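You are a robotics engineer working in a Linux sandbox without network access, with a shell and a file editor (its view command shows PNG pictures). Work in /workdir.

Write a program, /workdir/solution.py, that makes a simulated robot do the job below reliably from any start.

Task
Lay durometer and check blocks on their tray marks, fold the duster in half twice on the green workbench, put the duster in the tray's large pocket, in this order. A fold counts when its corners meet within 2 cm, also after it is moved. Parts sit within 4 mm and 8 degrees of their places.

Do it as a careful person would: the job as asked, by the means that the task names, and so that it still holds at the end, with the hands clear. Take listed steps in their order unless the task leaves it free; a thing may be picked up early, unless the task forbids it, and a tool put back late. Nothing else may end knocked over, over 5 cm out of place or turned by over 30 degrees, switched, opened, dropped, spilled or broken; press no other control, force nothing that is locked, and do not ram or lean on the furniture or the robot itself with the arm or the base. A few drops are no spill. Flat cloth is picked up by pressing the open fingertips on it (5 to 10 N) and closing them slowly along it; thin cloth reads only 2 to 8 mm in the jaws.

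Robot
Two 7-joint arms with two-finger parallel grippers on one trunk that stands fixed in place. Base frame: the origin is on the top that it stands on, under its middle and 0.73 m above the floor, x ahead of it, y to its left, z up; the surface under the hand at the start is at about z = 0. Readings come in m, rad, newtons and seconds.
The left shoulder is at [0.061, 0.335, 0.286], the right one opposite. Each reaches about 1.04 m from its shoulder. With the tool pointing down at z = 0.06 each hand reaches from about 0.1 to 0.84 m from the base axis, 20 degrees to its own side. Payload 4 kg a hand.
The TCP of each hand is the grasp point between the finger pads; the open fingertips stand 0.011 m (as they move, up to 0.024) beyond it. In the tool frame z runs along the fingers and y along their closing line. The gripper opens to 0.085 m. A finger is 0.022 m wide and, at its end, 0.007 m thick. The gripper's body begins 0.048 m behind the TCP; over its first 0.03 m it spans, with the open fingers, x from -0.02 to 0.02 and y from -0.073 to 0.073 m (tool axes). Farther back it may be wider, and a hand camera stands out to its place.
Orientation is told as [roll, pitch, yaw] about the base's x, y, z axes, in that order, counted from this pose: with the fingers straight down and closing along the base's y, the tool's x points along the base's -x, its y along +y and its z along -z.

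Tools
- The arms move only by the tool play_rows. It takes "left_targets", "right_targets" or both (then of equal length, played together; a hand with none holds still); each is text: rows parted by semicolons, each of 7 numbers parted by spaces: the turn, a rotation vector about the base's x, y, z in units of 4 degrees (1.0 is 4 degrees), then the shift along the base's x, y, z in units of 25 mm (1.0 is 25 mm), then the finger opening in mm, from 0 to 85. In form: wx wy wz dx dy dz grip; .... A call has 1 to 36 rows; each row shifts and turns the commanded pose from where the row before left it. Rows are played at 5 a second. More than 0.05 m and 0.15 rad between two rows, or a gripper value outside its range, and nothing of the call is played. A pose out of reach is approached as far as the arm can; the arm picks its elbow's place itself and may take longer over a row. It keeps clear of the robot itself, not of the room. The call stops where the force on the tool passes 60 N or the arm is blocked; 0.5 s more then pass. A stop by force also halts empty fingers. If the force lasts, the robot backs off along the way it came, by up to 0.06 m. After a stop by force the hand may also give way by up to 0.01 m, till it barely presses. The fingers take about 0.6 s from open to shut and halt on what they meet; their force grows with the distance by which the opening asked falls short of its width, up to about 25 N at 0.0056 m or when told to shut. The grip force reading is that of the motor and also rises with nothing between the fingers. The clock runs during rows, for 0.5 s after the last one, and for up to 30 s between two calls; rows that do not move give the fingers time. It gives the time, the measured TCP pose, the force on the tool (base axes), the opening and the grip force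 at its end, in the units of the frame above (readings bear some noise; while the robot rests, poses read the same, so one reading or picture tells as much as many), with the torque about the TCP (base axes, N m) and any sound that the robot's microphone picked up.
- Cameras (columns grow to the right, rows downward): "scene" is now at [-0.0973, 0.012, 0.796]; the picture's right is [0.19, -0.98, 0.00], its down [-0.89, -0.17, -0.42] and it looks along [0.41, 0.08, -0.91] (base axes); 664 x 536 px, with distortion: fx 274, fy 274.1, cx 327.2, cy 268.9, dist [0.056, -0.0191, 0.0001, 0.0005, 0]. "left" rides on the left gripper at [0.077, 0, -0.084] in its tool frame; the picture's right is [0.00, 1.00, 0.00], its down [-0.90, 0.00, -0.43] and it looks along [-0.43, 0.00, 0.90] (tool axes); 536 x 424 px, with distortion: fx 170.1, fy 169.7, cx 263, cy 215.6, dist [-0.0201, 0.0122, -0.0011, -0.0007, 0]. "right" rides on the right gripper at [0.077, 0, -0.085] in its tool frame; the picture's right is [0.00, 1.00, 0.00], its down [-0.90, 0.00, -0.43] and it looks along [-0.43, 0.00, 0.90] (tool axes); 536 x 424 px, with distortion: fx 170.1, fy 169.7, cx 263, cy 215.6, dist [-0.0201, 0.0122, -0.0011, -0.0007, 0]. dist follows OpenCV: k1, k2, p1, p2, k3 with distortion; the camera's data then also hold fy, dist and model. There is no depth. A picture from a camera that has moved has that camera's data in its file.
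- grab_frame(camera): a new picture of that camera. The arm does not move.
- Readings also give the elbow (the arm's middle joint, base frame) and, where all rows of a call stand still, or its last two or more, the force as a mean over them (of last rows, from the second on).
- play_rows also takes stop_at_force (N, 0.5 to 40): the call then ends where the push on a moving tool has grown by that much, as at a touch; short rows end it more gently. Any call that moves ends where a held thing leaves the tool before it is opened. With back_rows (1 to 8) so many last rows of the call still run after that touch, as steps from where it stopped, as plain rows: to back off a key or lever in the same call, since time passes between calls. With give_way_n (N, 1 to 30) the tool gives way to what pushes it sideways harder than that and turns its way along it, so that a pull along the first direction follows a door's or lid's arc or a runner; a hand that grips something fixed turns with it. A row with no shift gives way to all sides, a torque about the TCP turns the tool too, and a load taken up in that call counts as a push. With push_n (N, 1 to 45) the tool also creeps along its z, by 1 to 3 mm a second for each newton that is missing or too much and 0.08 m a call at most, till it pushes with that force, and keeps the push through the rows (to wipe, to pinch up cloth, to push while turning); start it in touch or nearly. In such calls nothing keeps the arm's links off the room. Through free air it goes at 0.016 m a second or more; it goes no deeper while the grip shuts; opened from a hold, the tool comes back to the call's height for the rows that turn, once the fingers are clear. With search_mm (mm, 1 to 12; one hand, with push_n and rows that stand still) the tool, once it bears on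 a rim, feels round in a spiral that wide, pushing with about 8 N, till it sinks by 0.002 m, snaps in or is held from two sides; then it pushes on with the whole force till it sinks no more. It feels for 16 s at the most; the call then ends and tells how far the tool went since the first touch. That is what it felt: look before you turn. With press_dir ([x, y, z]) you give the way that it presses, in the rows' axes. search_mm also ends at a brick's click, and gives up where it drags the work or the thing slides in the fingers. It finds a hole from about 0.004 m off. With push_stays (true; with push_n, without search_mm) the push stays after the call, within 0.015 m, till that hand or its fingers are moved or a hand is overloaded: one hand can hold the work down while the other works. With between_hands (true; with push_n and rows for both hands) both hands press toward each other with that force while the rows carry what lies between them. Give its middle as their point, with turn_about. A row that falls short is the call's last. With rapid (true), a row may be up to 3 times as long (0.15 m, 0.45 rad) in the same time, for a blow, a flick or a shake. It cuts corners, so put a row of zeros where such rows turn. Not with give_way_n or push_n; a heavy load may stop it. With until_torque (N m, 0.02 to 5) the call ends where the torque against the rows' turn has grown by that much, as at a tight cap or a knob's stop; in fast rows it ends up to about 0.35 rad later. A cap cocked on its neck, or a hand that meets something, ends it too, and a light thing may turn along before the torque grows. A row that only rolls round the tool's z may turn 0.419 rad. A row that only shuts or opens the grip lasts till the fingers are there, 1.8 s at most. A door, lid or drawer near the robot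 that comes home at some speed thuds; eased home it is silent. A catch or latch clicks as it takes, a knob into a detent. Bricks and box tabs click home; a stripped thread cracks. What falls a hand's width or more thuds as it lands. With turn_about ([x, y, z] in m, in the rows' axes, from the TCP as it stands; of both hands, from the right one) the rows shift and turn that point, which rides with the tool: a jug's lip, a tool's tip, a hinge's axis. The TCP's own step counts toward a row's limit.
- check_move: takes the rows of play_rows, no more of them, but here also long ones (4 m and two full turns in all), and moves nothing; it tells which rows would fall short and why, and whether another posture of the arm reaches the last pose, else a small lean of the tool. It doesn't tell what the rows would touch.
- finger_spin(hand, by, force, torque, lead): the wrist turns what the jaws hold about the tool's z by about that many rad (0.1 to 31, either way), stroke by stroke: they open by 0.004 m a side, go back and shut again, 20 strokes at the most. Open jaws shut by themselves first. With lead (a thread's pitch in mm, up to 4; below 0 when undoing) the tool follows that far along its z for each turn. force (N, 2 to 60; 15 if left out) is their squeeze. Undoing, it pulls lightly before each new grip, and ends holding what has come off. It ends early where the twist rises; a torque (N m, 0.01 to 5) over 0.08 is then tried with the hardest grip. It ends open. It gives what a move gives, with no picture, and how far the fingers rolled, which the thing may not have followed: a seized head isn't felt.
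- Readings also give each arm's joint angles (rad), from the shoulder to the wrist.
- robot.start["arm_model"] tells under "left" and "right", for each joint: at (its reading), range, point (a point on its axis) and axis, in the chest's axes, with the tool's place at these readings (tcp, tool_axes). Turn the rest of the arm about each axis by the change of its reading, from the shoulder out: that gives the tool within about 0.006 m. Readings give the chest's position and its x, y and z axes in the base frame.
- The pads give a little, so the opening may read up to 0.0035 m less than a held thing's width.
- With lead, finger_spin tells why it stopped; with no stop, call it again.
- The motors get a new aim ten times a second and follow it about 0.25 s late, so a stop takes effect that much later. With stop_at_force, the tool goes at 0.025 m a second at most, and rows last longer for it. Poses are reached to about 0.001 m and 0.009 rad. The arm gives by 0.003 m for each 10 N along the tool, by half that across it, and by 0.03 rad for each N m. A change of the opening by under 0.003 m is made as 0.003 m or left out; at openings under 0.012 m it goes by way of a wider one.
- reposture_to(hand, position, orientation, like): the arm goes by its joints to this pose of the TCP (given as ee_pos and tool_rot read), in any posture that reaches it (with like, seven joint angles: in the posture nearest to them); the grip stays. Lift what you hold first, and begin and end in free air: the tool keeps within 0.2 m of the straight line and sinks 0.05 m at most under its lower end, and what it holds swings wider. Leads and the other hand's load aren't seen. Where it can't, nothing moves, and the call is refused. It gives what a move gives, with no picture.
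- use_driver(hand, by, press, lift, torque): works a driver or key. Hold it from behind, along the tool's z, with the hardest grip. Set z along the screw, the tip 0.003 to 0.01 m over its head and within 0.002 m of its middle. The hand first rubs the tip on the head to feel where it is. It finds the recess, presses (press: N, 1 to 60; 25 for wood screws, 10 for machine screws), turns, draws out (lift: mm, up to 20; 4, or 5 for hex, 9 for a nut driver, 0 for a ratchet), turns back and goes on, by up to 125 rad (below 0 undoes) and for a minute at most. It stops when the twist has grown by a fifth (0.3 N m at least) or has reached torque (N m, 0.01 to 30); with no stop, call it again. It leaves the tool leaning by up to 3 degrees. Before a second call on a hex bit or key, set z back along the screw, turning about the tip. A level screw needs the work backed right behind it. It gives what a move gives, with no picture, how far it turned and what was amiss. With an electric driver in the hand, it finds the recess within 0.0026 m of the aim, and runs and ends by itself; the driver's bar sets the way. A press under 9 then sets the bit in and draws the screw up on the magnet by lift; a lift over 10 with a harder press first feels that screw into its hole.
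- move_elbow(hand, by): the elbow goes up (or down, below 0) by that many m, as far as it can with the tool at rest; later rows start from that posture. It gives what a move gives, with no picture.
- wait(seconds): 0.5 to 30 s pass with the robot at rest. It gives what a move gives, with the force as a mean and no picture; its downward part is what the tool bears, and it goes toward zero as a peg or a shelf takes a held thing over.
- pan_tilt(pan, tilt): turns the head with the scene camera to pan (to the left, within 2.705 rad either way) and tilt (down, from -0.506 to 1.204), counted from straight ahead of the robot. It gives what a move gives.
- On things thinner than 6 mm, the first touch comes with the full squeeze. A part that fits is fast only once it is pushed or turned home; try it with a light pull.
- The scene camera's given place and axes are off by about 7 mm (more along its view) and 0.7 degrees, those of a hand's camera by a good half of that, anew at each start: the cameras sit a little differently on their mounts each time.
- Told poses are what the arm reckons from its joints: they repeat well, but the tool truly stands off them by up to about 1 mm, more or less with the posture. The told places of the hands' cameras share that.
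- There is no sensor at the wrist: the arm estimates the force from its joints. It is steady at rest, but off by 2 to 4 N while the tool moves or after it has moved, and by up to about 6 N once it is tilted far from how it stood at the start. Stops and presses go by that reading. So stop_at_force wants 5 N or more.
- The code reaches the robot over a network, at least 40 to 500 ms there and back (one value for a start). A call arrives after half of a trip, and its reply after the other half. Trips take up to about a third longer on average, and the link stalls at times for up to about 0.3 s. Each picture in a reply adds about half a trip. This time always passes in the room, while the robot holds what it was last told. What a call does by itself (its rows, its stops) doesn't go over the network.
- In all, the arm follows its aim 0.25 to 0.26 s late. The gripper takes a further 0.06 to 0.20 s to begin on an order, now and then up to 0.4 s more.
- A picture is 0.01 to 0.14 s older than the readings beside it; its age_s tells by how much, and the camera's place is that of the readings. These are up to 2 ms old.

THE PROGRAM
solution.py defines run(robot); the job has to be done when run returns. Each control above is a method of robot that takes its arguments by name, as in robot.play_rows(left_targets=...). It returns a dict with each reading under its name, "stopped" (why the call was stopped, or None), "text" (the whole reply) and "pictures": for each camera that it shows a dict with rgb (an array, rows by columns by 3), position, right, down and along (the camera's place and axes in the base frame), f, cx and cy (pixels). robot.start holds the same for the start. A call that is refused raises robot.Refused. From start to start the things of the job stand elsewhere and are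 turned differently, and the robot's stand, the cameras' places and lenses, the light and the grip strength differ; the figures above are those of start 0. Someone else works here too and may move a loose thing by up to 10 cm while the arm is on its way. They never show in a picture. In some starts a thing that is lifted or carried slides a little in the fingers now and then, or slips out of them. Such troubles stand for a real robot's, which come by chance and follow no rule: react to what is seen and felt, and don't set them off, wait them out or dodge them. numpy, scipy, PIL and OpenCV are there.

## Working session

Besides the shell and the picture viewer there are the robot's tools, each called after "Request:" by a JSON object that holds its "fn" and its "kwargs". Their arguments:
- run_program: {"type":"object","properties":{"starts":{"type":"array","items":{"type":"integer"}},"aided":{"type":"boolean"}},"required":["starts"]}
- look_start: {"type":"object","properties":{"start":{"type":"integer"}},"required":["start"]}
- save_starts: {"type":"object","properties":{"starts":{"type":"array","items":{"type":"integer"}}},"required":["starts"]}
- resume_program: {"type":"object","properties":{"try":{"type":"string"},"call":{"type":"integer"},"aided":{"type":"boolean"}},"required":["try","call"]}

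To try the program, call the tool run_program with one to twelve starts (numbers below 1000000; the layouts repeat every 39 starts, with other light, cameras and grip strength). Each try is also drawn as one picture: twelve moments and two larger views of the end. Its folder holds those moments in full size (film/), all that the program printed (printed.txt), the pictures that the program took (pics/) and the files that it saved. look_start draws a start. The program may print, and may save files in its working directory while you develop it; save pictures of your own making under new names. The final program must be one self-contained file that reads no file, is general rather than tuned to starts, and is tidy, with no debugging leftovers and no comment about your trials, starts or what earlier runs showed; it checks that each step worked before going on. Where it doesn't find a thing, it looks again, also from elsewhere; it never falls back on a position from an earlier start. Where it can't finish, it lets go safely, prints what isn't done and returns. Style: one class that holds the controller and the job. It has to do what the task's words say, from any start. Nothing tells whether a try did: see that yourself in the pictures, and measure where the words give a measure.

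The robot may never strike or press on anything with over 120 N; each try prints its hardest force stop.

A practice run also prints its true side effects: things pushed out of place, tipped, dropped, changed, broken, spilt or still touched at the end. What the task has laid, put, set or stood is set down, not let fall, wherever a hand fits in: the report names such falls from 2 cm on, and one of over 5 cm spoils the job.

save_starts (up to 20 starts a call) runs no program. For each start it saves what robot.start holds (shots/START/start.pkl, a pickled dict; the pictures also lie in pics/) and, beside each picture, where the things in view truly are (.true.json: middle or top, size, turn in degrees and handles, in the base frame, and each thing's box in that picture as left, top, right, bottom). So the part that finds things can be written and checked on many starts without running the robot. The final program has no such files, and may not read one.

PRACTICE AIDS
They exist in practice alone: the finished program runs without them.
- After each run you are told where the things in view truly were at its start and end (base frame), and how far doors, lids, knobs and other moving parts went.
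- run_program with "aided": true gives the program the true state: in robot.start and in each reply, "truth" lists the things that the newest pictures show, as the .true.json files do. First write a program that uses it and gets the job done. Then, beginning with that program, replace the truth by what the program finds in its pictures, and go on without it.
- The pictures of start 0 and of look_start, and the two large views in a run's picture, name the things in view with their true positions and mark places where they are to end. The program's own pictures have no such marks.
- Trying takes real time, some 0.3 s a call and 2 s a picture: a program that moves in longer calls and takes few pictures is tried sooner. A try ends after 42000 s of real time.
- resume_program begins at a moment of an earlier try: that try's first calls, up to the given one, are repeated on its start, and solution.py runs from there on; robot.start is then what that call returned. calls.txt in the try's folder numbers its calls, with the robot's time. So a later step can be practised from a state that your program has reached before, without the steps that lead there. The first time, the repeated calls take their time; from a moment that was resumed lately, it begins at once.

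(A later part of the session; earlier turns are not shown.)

View /workdir/v/a.png

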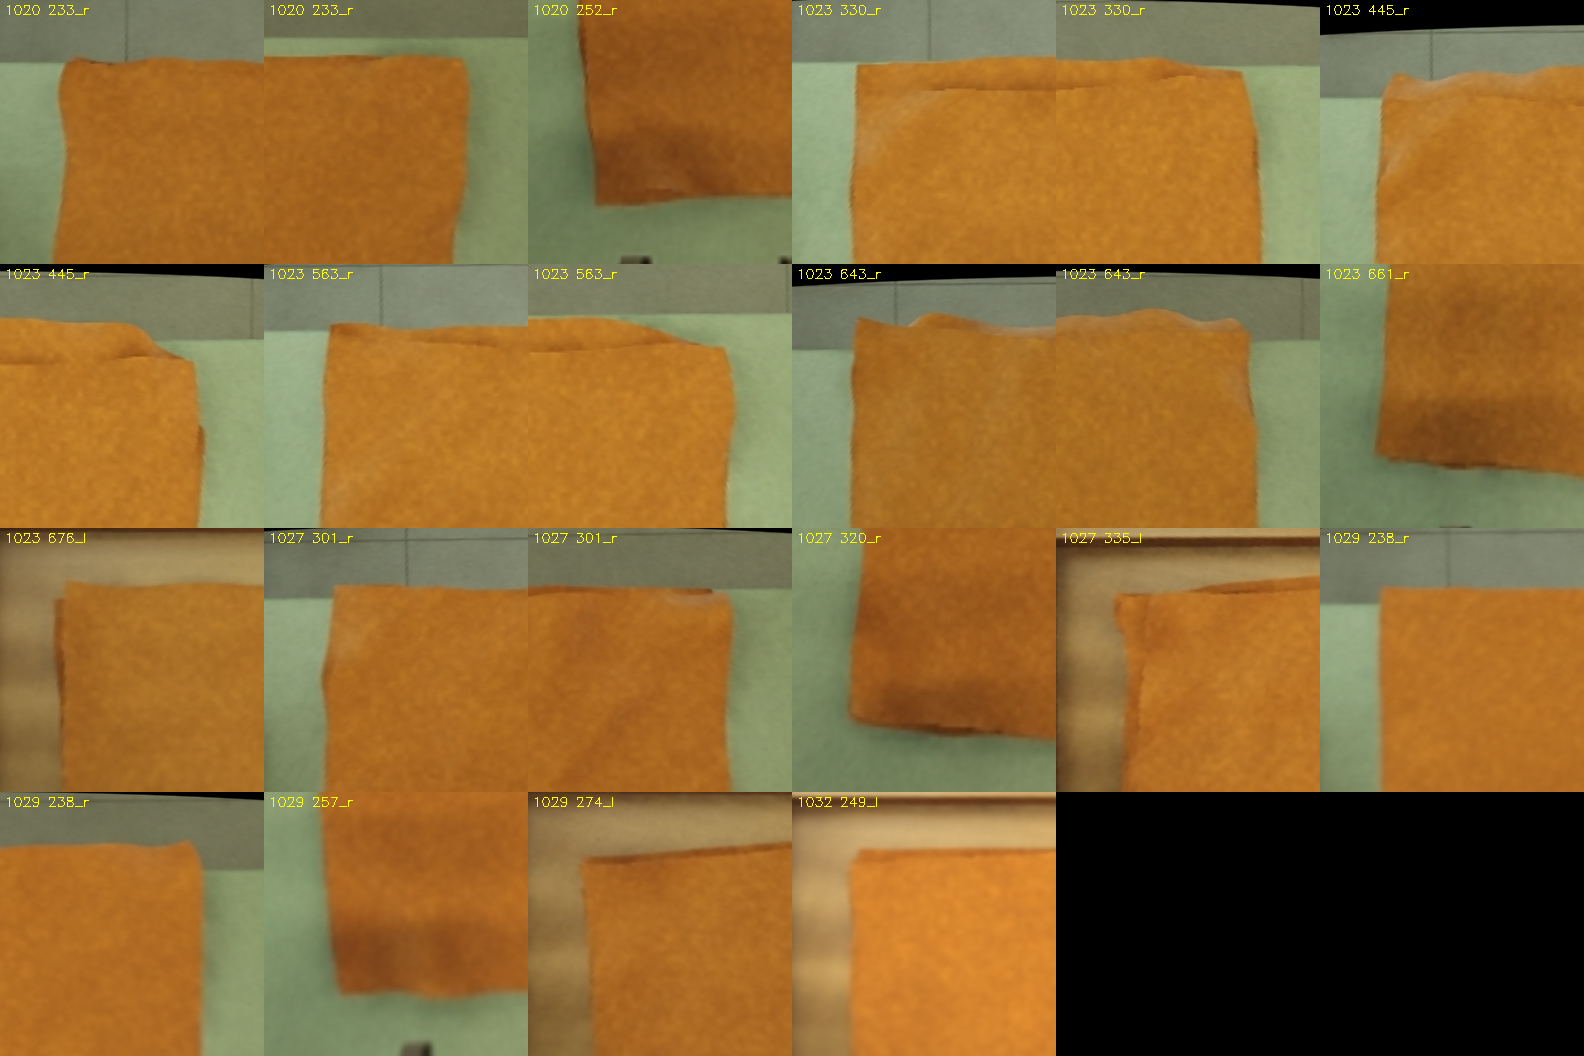

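```bash
cd /workdir; cat src/f_*.py src/g_*.py src/h_*.py src/i_*.py
```

```text
    # ----------------------------------------------------- seeing the duster

    def outline(self, view, near, reach, step):
        """The points along the edge of the duster, as far as it shows on the bench, in order."""
        plan = plan_view(view, near, reach, 0.001, step)
        tray = np.vstack([self.tray_outline(), along_ray(view, self.tray_outline(), RIM, 0.0)])
        red, green, blue = np.moveaxis(plan.rgb, -1, 0)
        cloth = ((green < 0.78 * red) & (red > 0.12) | (blue < 0.6 * green) & (red > 0.5)) & plan.seen
        cloth &= (outside(plan.grid, tray) > 4 * step) & (outside(plan.grid, self.bench) < 0.1)
        orange = coloured(plan, "orange", "yellow")
        for patch in patches(plan, opened(plan, cloth, step), 0.001):
            if orange[patch].mean() > 0.5:
                return contour(plan, patch)
        raise Setback("it is not in sight")

    def outline_in_tray(self, view):
        """The outline of the duster where it lies on the tray's wood, which is less pure in colour. None if it doesn't."""
        plan = plan_view(view, self.in_tray(POCKET), 0.2, 0.015, 0.0015)
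        red, green, blue = np.moveaxis(cv2.blur(plan.rgb, (3, 3)), -1, 0)
        cloth = opened(plan, (blue < 0.32 * red) & (green < 0.78 * red) & (red > 0.5), 0.003)
        for patch in patches(plan, opened(plan, closed(plan, cloth, 0.006), 0.009), 0.004):
            if outside(plan.grid[patch], self.pocket_outline()).min() < -0.06:
                return contour(plan, patch)
        return None

    def whole_outline(self):
        return self.outline(self.look("scene"), (0.35, self.bench[:, 1].mean()), (0.36, 0.62), 0.003)

    def sheet(self, near, height=0.29):
        """The duster as the right hand sees it from above."""
        for _ in range(3):
            edge = self.outline(self.look_at("right", near, height, PI, 0.057), near, 0.32, 0.0015)
            middle = (edge.min(0) + edge.max(0)) / 2
            if distance(middle, near) < 0.04:
                break
            near = middle
        return sheet_of(edge)

    def locate(self):
        self.travel(self.parking(*HANDS))
        edge = self.outline_in_tray(self.look("scene"))
        if edge is not None:
            self.fetch(edge)
        return self.sheet(self.whole_outline().mean(0))

    def corner_yaw(self, hand, corner):
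        return self.yaw_for(hand, corner.tip, heading(corner.inward) + (PI if hand == "right" else -PI) / 2, 2 * PI)

    def examine(self, guesses):
        """Looks at a corner from right above it with each of the hands."""
        corners = {}
        for _ in range(3):
            self.travel({hand: self.viewpoint(hand, guess.tip, 0.1, self.corner_yaw(hand, guess))
                         for hand, guess in guesses.items()})
            for hand, guess in guesses.items():
                corner = corner_of(self.outline(self.look(hand), guess.tip, 0.15, 0.001), guess.tip, guess.inward)
                if corner is None:
                    raise Setback("its corner is not where it was expected")
                corners[hand] = corner if corner.inward @ guess.inward > 0.85 else corner._replace(inward=guess.inward)
            guesses = {hand: corners[hand] for hand, guess in guesses.items() if distance(corners[hand].tip, guess.tip) > 0.035}
            if not guesses:
                return corners
        raise Setback("it does not lie still")

    # --------------------------------------------------- fingers on the cloth

    def jaws(self, hand, pinch, opening, height):
        """The waypoint with the fingertips at this height and the inner finger on its anchor. The closing line stays level."""
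        tilt = self.lean(hand, at(pinch.anchor + pinch.outward * pinch.opening / 4000, 0.02), normal(towards(pinch.yaw)))
        axes = attitude(pinch.yaw, tilt)
        height += self.support(pinch.anchor) + np.abs(axes[2, :2]) @ (FINGERTIP + (0.0, opening / 2000))
        tips = at(pinch.anchor + pinch.outward * opening / 2000, height)
        return way(tips - axes[:, 2] * tip_depth(opening), pinch.yaw, opening, tilt)

    def press(self, pinches, above, start=None):
        """Sets the fingertips on the cloth, and tells the heights to aim at for a steady pressure."""
        self.move({hand: [self.jaws(hand, pinch, pinch.opening if start is None else start, height)
                          for height in (above, min(above, 0.01), -0.001)]
                   for hand, pinch in pinches.items()}, step=[0.045, 0.03, 0.006], hold=1)
        if self.state["stopped"] or any(distance(self.position(hand), self.aim[hand]) > 0.008 for hand in pinches):
            raise Setback("the fingers did not get onto it")
        return {hand: self.position(hand)[2] - self.aim[hand][2] - 0.004 for hand in pinches}

    def gather(self, pinches, heights):
        """Closes the pressing fingers, so that a pleat rises between them."""
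        self.move({hand: [self.jaws(hand, pinch, opening, heights[hand]) for opening in np.linspace(pinch.opening, 14, 8)]
                   + [self.jaws(hand, pinch, 0, heights[hand] + 0.001)] for hand, pinch in pinches.items()}, pressing=True, hold=2)

    def has_cloth(self, hand):
        return self.grip[hand] == 0 and self.width(hand) > 0.0007

    def check_cloth(self, *hands):
        if not all(self.has_cloth(hand) for hand in hands):
            raise Setback("it is not in the fingers")

    def take_corners(self, guesses, doubled=False):
        """Pinches a corner with each of the hands, and again where the hold is thin or takes both layers of a doubled duster."""
        styles = dict.fromkeys(guesses, (0.056, NIP))
        for last in (False, True):
            pinches = {hand: Pinch(corner.tip + styles[hand][0] * corner.inward, -corner.inward,
                                   self.corner_yaw(hand, corner), styles[hand][1])
                       for hand, corner in self.examine({hand: guesses[hand] for hand in styles}).items()}
            self.gather(pinches, self.press(pinches, 0.04))
            styles = {hand: (0.064, NIP) for hand in pinches if self.width(hand) < 0.0013}
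            styles.update({hand: (0.059, TOP) for hand in pinches if doubled and self.width(hand) > 0.0023})
            if last or not styles:
                break
            self.spread({hand: pinches[hand] for hand in styles})
        self.check_cloth(*guesses)

    def spread(self, pinches):
        """Opens the fingers while they press on the cloth, which smooths the pleat between them, and lifts them."""
        heights = self.press(pinches, 0.002, 0.0)
        count = round(max(pinch.opening for pinch in pinches.values()) / 6)
        self.move({hand: [self.jaws(hand, pinch, opening, heights[hand]) for opening in np.linspace(14, pinch.opening, count)]
                   for hand, pinch in pinches.items()}, pressing=True, hold=2)
        for _ in range(2):
            if self.move({hand: [self.jaws(hand, pinch, pinch.opening, height) for height in (0.012, 0.06)]
                          for hand, pinch in pinches.items()}):
                break

    def unhand(self, *hands, opening=22.0):
        """Opens the fingers where they are and lifts them off."""
        poses = {hand: self.pose(hand) for hand in hands}
        self.move({hand: [way(grip=opening)] + [way(pose[:3] + rise * UP, tilt=pose[4:]) for rise in (0.003, 0.015, 0.07)]
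                   for hand, pose in poses.items()}, step=0.03)

    def fingertips(self, hand):
        pose = self.pose(hand)
        return pose[:3] + attitude(pose[3], pose[4:])[:, 2] * tip_depth(1000 * self.width(hand))

    def held(self, points, height, yaws=None):
        """Waypoints for hands that hold the cloth, with the fingertips over these points."""
        goals = {}
        for hand, point in points.items():
            tilt = self.lean(hand, at(point, height + tip_depth(0)))
            goals[hand] = way(at(point, height) - attitude(0.0, tilt)[:, 2] * tip_depth(0), yaws and yaws[hand], None, tilt)
        return goals

    def convey(self, *stations, step=0.035, **options):
        """Takes the cloth through the stations, and checks that it is still held."""
        self.move({hand: [station[hand] for station in stations] for hand in stations[0]}, step=step, **options)
        if self.state["stopped"]:
            raise Setback("the hands were stopped")
        self.check_cloth(*stations[0])

    def abreast(self, x, y, span):
        return {"left": np.array([x, y + span / 2]), "right": np.array([x, y - span / 2])}

    def span(self):
        return distance(self.fingertips("left"), self.fingertips("right"))

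    def tauten(self, most):
        """Draws the hands apart until the cloth between them is taut, and tells at what distance it just hangs slack."""
        apart = at(unit((self.position("left") - self.position("right"))[:2]), 0.0) * (most - self.span()) / 2
        self.move({hand: way(self.position(hand) + SENSE[hand] * apart, tilt=self.pose(hand)[4:]) for hand in HANDS},
                  step=0.0025, stop_at_force=6)
        self.check_cloth(*HANDS)
        return self.span() - 0.006

    def hang(self, y, span, height, yaws=None):
        """Lifts the duster clear of the bench, with the hands side by side."""
        self.convey(self.held({hand: self.fingertips(hand)[:2] for hand in HANDS}, 0.06),
                    self.held(self.abreast(0.42, y, span), height, yaws))

    def over_edge(self, y, span, length):
        """Stations that draw the hanging duster in over the bench's far edge, so that no corner tucks itself under."""
        return [self.held(self.abreast(self.far_edge + ahead, y, span), height)
                for ahead, height in ((0.04, length + 0.05), (0.04, 0.8 * length - 0.01), (-0.08, 0.55 * length))]

    def put_down(self):
        """Lays whatever the hands still hold of the duster on the bench, and frees them."""
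        holders = [hand for hand in HANDS if self.has_cloth(hand)]
        idle = [hand for hand in HANDS if hand not in holders]
        if idle:
            self.unhand(*idle, opening=50.0)
            self.travel(self.parking(*idle))
        if holders:
            points = self.abreast(0.32, self.workplace(), min(self.span() - 0.02, 0.24) if len(holders) == 2 else 0.0)
            points = {hand: points[hand] for hand in holders}
            height = max(self.fingertips(hand)[2] for hand in holders) + 0.05
            stations = [self.held({hand: point + (ahead, 0.0) for hand, point in points.items()}, z)
                        for ahead, z in ((0.08, height), (0.0, 0.02))]
            self.move({hand: [way(self.position(hand) + 0.05 * UP, tilt=self.pose(hand)[4:])]
                       + [station[hand] for station in stations] for hand in holders}, step=0.035)
            self.unhand(*holders, opening=50.0)

    # ------------------------------------------------------------- unfolding

    def workplace(self):
        """The line beside the tray along which the duster is spread and folded."""
        return min(self.tray_side() - 0.215, -0.03)

    def bother(self, hand, spot):
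        """How hard it is for the hand to pinch here; from 1 on it can't."""
        return (30 * self.strain(hand, at(spot, 0.02), LEVEL) + (distance(spot, POSTS[0]) < 0.16) + (spot[0] > self.far_edge - 0.04)
                + (outside(spot, self.tray_outline()) < 0.045))

    def fetch(self, edge):
        """Lifts the duster out of the tray's pocket and lays it on the bench."""
        spots = (edge + edge.mean(0)) / 2
        spot = spots[distance(spots, self.in_tray(POCKET)).argmin()]
        pinches = {"left": Pinch(spot, LEVEL, self.yaw_for("left", spot, PI), NIP)}
        self.travel({"left": self.jaws("left", pinches["left"], NIP, 0.1)})
        self.gather(pinches, self.press(pinches, 0.07))
        self.convey(self.held({"left": spot}, 0.3))
        self.put_down()
        self.travel(self.parking("left"))

    def trail(self, edge, liking):
        """The right hand drags the heap out by the point of its edge that is liked best. Gives the corner that trails."""
        inwards = np.array([unit(edge.mean(0) - point) for point in edge])
        spots = edge + 0.025 * inwards
        best = np.argmax([like - self.bother("right", spot) for like, spot in zip(liking, spots)])
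        pinches = {"right": Pinch(spots[best], LEVEL, self.yaw_for("right", spots[best], heading(inwards[best]) + PI / 2), NIP)}
        self.travel({"right": self.jaws("right", pinches["right"], NIP, 0.1), **self.parking("left")})
        self.gather(pinches, self.press(pinches, 0.07))
        start = np.array([0.36, min(self.tray_side() + 0.02, 0.12)])
        end = np.array([0.36, max(start[1] - 0.5, -0.42)])
        yaw = {"right": self.yaw_for("right", start, PI, 2 * PI)}
        self.convey(self.held({"right": spots[best]}, 0.12), self.held({"right": start}, 0.46, yaw), hold=3)
        self.convey(self.held({"right": (start + end) / 2}, 0.25), self.held({"right": end}, 0.02))
        edge = self.whole_outline()
        tip = edge[distance(edge, end).argmax()]
        return Corner(tip, unit(end - tip), 0.0, 0.0)

    def draw_out(self, edge):
        """Drags the heap out, if need be again by its end, until it is long enough for two hands."""
        liking = distance(edge, edge.mean(0))
        for _ in range(3):
            end = self.trail(edge, liking)
            if distance(end.tip, self.fingertips("right")) > 0.275:
                return end
            self.unhand("right", opening=50.0)
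            edge = self.sheet(end.tip + 0.1 * end.inward, 0.22).edge
            liking = -distance(edge, end.tip)
        raise Setback("it does not draw out")

    def drape(self, end):
        """The left hand takes the trailing corner too, and both lay the duster out. The right one takes the next corner."""
        self.take_corners({"left": end})
        left = np.array([min(self.far_edge - 0.31, 0.25), min(self.tray_side() - 0.07, 0.06)])
        self.hang(left[1] - 0.15, self.span() - 0.01, 0.34)
        span = self.tauten(0.43) - 0.004
        lag = min(0.31 - left[0], span / 2)
        line = unit((lag, -math.sqrt(span ** 2 - lag ** 2)))
        self.convey(*self.over_edge(left[1] - span / 2, span, 0.26), self.held({"left": left, "right": left + span * line}, 0.02))
        self.unhand("right", opening=40.0)
        near = left + 0.18 * (line + normal(line))
        self.travel({"right": self.viewpoint("right", near, 0.22, PI, 0.057)})
        edge = self.outline(self.look("right"), near, 0.3, 0.0015)
        apex = edge[(edge @ normal(line) - (distance(edge, left) > SIDE - 0.01)).argmax()]
        if distance(apex, left) < 0.2:
            raise Setback("no other corner shows")
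        self.take_corners({"right": Corner(apex, -normal(line), 0.0, 0.0)}, doubled=span > 0.355)

    def lay_flat(self, span=None):
        """The hands hold two corners of a side. They hang the duster up and lay it down towards the robot."""
        y, near = self.workplace(), min(self.far_edge - 0.33, 0.25)
< truncated lines 262-266 >
        return self.sheet(np.array([near + SIDE / 2 - 0.035, y]))

    def best_side(self, edge):
        """The two corners by which the duster is best taken next, if any show."""
        options = []
        for first, second, length in straight_sides(edge):
            corners = dict(zip(HANDS, (first, second) if normal(second.tip - first.tip) @ first.inward < 0 else (second, first)))
            cost = 10 * second.blunt + 3 * (SIDE - length)
            for hand, corner in corners.items():
                twist = abs(self.corner_yaw(hand, corner) - self.easy_yaw(hand, corner.tip))
                cost += 2 * self.bother(hand, corner.tip + 0.04 * corner.inward) + 0.1 * twist + (twist > 2.2)
            options.append((cost + 2 * (corners["left"].tip[1] < corners["right"].tip[1]), corners))
        cost, corners = min(options, key=lambda option: option[0], default=(np.inf, None))
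        return corners if cost < 1.4 else None

    def spread_out(self):
        """Gets the duster to lie spread and square to the bench, and gives the tips of its far corners."""
        sheet, turns = None, 0
        for _ in range(12):
            try:
                sheet = sheet or self.locate()
                tips = far_tips(sheet)
                if tips and sheet.edge[:, 0].max() < self.far_edge - 0.003:
                    return tips
                corners = self.best_side(sheet.edge) if share(sheet.edge) > 0.42 + 0.15 * min(turns, 3) else None
                if tips:
                    self.shift_sheet(tips, -0.06)
                    sheet = self.sheet(sheet.middle)
                elif corners:
                    self.take_corners(corners, doubled=share(sheet.edge) < 0.6)
                    sheet, turns = self.lay_flat(min(self.span() - 0.003, 0.25) if self.span() > 0.24 else None), turns + 1
                else:
                    self.drape(self.draw_out(sheet.edge))
                    sheet, turns = self.lay_flat(), 0
            except TROUBLES as setback:
                print("duster: %s" % setback)
                self.put_down()
                sheet = None
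        raise Setback("the duster is not spread out")

    # --------------------------------------------------------------- folding

    def slide(self, spots, *stations):
        """Presses on the duster at the spots and takes it along. A station tells their middle and how far it has turned."""
        middle, opening = np.mean(list(spots.values()), axis=0), 70.0 / len(spots)

        def pins(centre, turn):
            return {hand: Pinch(centre + (spot - middle) @ frame(turn), LEVEL, PI + turn - stations[-1][1] / len(spots), opening)
                    for hand, spot in spots.items()}

        first = pins(middle, 0.0)
        self.travel({**self.parking("left"), **{hand: self.jaws(hand, pin, opening, 0.045) for hand, pin in first.items()}})
        heights = self.press(first, 0.025)
        path = [(pins(*station), 0.002) for station in stations] + [(pins(*stations[-1]), lift) for lift in (0.003, 0.012, 0.05)]
        self.move({hand: [self.jaws(hand, pin[hand], opening, heights[hand] + lift) for pin, lift in path] for hand in spots},
                  step=0.02, pressing=True)

    def shift_sheet(self, tips, beyond):
        """Slides the spread duster until its far corners are so far beyond the bench's far edge."""
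        across = tips["left"] - tips["right"]
        middle = (tips["left"] + tips["right"]) / 2 + 0.06 * normal(unit(across))
        self.slide({hand: middle + SENSE[hand] * 0.35 * across for hand in HANDS},
                   (np.array([self.far_edge + beyond - 0.06, self.workplace()]), PI / 2 - heading(across)))

    def turn_strip(self, strip):
        """Turns the strip by a quarter, so that its right end hangs over the bench's edge."""
        aside, beyond = (strip.half[1] - 0.06) * normal(towards(strip.angle)), OVERHANG - strip.half[1]
        path = [(-0.18, 0.3), (-0.2, 0.65), (-0.205, 1.0), (-0.19, 1.3), (-0.17, PI / 2), (beyond, PI / 2)]
        self.slide({hand: strip.middle + SENSE[hand] * aside for hand in HANDS},
                   *[(np.array([self.far_edge + ahead, self.workplace()]), turn - strip.angle) for ahead, turn in path])

    def turn_packet(self, packet):
        """Turns the folded duster by a quarter, so that its loose corners hang over the bench's edge."""
        self.slide({"right": packet.middle}, *[(np.array([self.far_edge + ahead, self.workplace()]), -PI / 2 - packet.angle)
                                               for ahead in (-0.15, OVERHANG - packet.half[1])])

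    def sideways(self, hand, tip, slant, roll=0.0, splay=None, opening=0.0):
        """The waypoint of a hand that points in from its own side, with its lower fingertip here. It splays so as to reach."""
        for swing in sorted(SPLAY + np.linspace(-0.6, 0.6, 13), key=lambda angle: abs(angle - SPLAY)) if splay is None else [splay]:
            tilt, yaw = -slant * normal(towards(-SENSE[hand] * (PI / 2 + swing))), PI - SENSE[hand] * (swing + roll)
            axes = attitude(yaw, tilt)
            position = tip + axes[:, 1] * np.sign(axes[2, 1]) * opening / 2000 - axes[:, 2] * tip_depth(opening)
            if self.strain(hand, position, tilt) == 0:
                break
        return way(position, yaw, opening, tilt)

    def overhang(self, hand, guess):
        """Where the duster's side runs over the bench's far edge."""
        edge = self.outline(self.look(hand), guess, 0.12, 0.001)
        side = np.median([SENSE[hand] * (SENSE[hand] * edge[np.abs(edge[:, 0] - self.far_edge + inside) < 0.002, 1]).max()
                          for inside in np.arange(0.002, 0.019, 0.004)])
        if not 0.008 < edge[np.abs(edge[:, 1] - side) < 0.025, 0].max() - self.far_edge < 0.042:
            raise Setback("its corner does not hang over the bench's edge")
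        return side

    def scoop(self, sides, path, **options):
        """Moves the hands beside the bench's edge.

        The path tells how far they are out from it and in from the duster's sides, how high and how open.
        """
        x = self.far_edge + CLEARANCE
        self.move({hand: [self.sideways(hand, np.array([x + out, side - SENSE[hand] * inside, z]), SLANT, 0.0, SPLAY, opening)
                          for out, inside, z, opening in path] for hand, side in sides.items()}, **options)

    def clamp(self, width, sweeps=(0.0, 0.0)):
        """Takes the two corners that hang over the bench's far edge by their faces.

        Fingers that sweep outwards as they rise straighten a drooping hem, which they would else tuck under.
        """
        inside = BITE * math.sin(SLANT)
        for sweep in sweeps:
            under = [(0.0, -0.03, 0.05, 70.0), (0.0, -0.02, -0.038 - sweep, 70.0), (0.0, inside + 3 * sweep, -0.038 - sweep, 70.0),
                     (0.0, inside + 3 * sweep, -0.036, 70.0), (sweep, inside, -0.014, 60.0), (sweep, inside, -0.004, 44.0)]
            shut = [(0.0, inside, -0.002, 28.0), (0.0, inside, -0.001, 14.0), (0.0, BITE, 0.0, 0.0)]
            self.travel({hand: self.viewpoint(hand, point, 0.09, PI)
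                         for hand, point in self.abreast(self.far_edge + 0.09, self.workplace(), max(width, 0.2)).items()})
            guesses = self.abreast(self.far_edge, self.workplace(), width)
            sides = {hand: self.overhang(hand, guess) for hand, guess in guesses.items()}
            span = sides["left"] - sides["right"]
            if abs(span - width) > 0.025:
                raise Setback("its corners do not lie flat at the bench's edge")
            self.scoop(sides, under + shut, step=[0.045, 0.03, 0.02] + [0.007] * 6, hold=2)
            if all(self.has_cloth(hand) for hand in HANDS):
                return Clamp(sides["left"] - span / 2, span - 2 * BITE - 0.003)
            self.scoop(sides, under[::-1], step=0.02)
        raise Setback("its corners were not caught")

    def clamped(self, points, height, *stance):
        return {hand: self.sideways(hand, at(point, height), *stance) for hand, point in points.items()}

    def lead(self, clamp, *stations, **options):
        """Takes the clamped corners along. A station tells their place beyond the bench's edge, their height and the stance."""
        self.convey(*[self.clamped(self.abreast(self.far_edge + ahead, clamp.y, clamp.span), *rest) for ahead, *rest in stations],
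                    pressing=True, **options)

    def lower_corners(self, clamp, ahead, forward, single):
        """The tips of the corners that lie about so far from the bench's edge and point this way, or None if they aren't flat."""
        width, tips = clamp.span + 2 * BITE, {}
        for hand, guess in self.abreast(self.far_edge + ahead, clamp.y, width).items():
            edge = self.outline(self.look(hand), guess, 0.12, 0.001)
            tips[hand] = tip_of(edge[distance(edge, guess) < 0.065], unit((-forward, -SENSE[hand])))
            if single and not is_pointed(edge, tips[hand]):
                return None
        return tips if abs(distance(*tips.values()) - width) < 0.025 else None

    def lay_on(self, clamp, tips, excess, height, stance, opening):
        """Sets the clamped corners, which reach so far ahead of the fingers, down on these places, and draws the fingers out."""
        points = {hand: tip - (excess, SENSE[hand] * BITE) for hand, tip in tips.items()}
        middle = (points["left"] + points["right"]) / 2
        reach = min(distance(*points.values()), clamp.span) / 2
        points = {hand: middle + reach * unit(point - middle) for hand, point in points.items()}
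        short = {hand: point - (math.copysign(0.012, excess), 0.0) for hand, point in points.items()}
        self.convey(self.clamped(short, height + 0.03, *stance), self.clamped(points, height, *stance), step=0.015, pressing=True)
        outward = {hand: towards(SENSE[hand] * (PI / 2 - stance[2])) for hand in HANDS}
        self.move({hand: [self.sideways(hand, at(point + out * outward[hand], height + rise), *stance, opening)
                          for out, rise in ((0.0, 0.0), (0.0, 0.0), (0.015, 0.004), (0.03, 0.012), (0.04, 0.06))]
                   for hand, point in points.items()}, step=0.012, pressing=True)

    def fold_sheet(self):
        """Hangs the duster up by its far corners, draws its lower half in over the bench's edge and lays the rest back on it."""
        clamp = self.clamp(SIDE, (0.005, 0.002))
        self.lead(clamp, (0.018, 0.04, SLANT, 0.3, SPLAY))
        for _ in range(3):
            self.lead(clamp, (0.025, 0.2, SLANT, 1.0), (0.04, 0.345, SLANT, 1.2), hold=2)
            self.lead(clamp, (0.04, 0.25, SLANT, 1.3), (-0.08, 0.175, SLANT, 1.3), (-0.23, 0.155, SLANT, 1.3))
            self.lead(clamp, (-0.17, 0.145, SLANT, 1.1), (-0.11, 0.085, SLANT, 0.5), step=0.025)
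            tips = self.lower_corners(clamp, -0.04, 1, single=True)
            if tips:
                return self.lay_on(clamp, tips, 0.001, 0.01, (0.8, 0.0, SPLAY), 16.0)
        raise Setback("its lower corners do not lie flat")

    def fold_strip(self):
        """Lays the strip's far end over onto its near end."""
        clamp = self.clamp(SIDE / 2)
        self.lead(clamp, (-0.005, 0.035, SLANT, 0.3, SPLAY), (-0.067, 0.088, SLANT, 0.8, 0.2), (-0.137, 0.13, SLANT, 1.3, 0.3),
                  (-0.197, 0.115, 0.95, 1.8, 0.4), (-0.242, 0.08, 0.8, 2.1, 0.5), step=0.025)
        tips = self.lower_corners(clamp, OVERHANG - SIDE, -1, single=False)
        if tips is None:
            raise Setback("its near end does not lie flat")
        self.lay_on(clamp, tips, -0.011, 0.011, (0.65, 2.4, 0.5), 30.0)

    def checked(self, view, edge, z, length, loose):
        """The loose corners of a folded duster meet only if it has the right size, fills it and shows no creases near them."""
        sheet = sheet_of(edge)
        if (np.abs(2 * sheet.half - (SIDE / 2, length)).max() > 0.013 or max(corner.blunt for corner in sheet.corners) > 0.022
                or creasing(view, edge, z, [sheet.corners[k].tip for k in loose]) > 4.0):
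            raise Setback("its corners do not meet")
        return sheet

    def folded(self, inside, length, height, loose):
        """The folded duster that lies about so far from the bench's edge, as seen from this height."""
        near = np.array([self.far_edge - inside, self.workplace()])
        view = self.look_at("right", near, height, PI, 0.057)
        return self.checked(view, self.outline(view, near, 0.32, 0.0015), 0.001, length, loose)

    def lift_in(self):
        """Hangs the folded duster up by its far corners and lays it into the pocket."""
        clamp, pocket = self.clamp(SIDE / 2), self.in_tray(POCKET)
        self.lead(clamp, (0.018, 0.04, SLANT, 0.3, SPLAY), (-0.04, 0.2, 0.8, 1.1))
        clamp, ahead = clamp._replace(y=pocket[1]), pocket[0] - self.far_edge
        self.lead(clamp, (ahead - 0.095, 0.22, 0.8, 1.2), hold=2)
        self.lead(clamp, (ahead - 0.105, 0.18, 0.8, 1.2), (ahead - 0.025, 0.1, 0.7, 0.7), step=0.025)
        tips = self.abreast(pocket[0] + SIDE / 4, pocket[1], SIDE / 2)
        self.lay_on(clamp, tips, 0.018, POCKET_FLOOR + 0.012, (0.55, 0.0, SPLAY), 24.0)
        view = self.look_at("left", pocket, 0.2, ahead=0.06)
        edge = self.outline_in_tray(view)
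        if edge is None or outside(edge, self.pocket_outline()).max() > 0.005:
            raise Setback("it does not lie in the pocket")
        self.checked(view, edge, 0.015, SIDE / 2, [FAR_LEFT])

    # --------------------------------------------------------------- the job

    def put_away(self):
        self.find_far_edge()
        for overhang in 3 * HEM_OVERHANGS:
            tips = self.spread_out()
            try:
                self.shift_sheet(tips, overhang)
                self.fold_sheet()
                self.turn_strip(self.folded(0.12, SIDE, 0.2, [FAR_LEFT, FAR_RIGHT]))
                self.fold_strip()
                self.find_tray_by_parts()
                self.turn_packet(self.folded(0.22, SIDE / 2, 0.15, [NEAR_LEFT]))
                return self.lift_in()
            except TROUBLES as setback:
                print("duster: %s" % setback)
                self.put_down()
        raise Setback("its folds did not come out right")

    def run(self):
        steps = [(self.survey, "finding the things"), (self.lay_parts, "laying the parts on their marks"),
                 (self.put_away, "folding the duster and putting it into the pocket")]
        try:
            while steps:
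                steps[0][0]()
                steps.pop(0)
        except (*TROUBLES, self.robot.Refused) as setback:
            print("Not done: %s (%s)" % ("; ".join(words for _, words in steps), setback))
            if any(self.has_cloth(hand) for hand in HANDS) and not self.hold:
                self.put_down()
            self.recover()
        self.travel(self.parking(*HANDS))


def run(robot):
    Job(robot).run()
```

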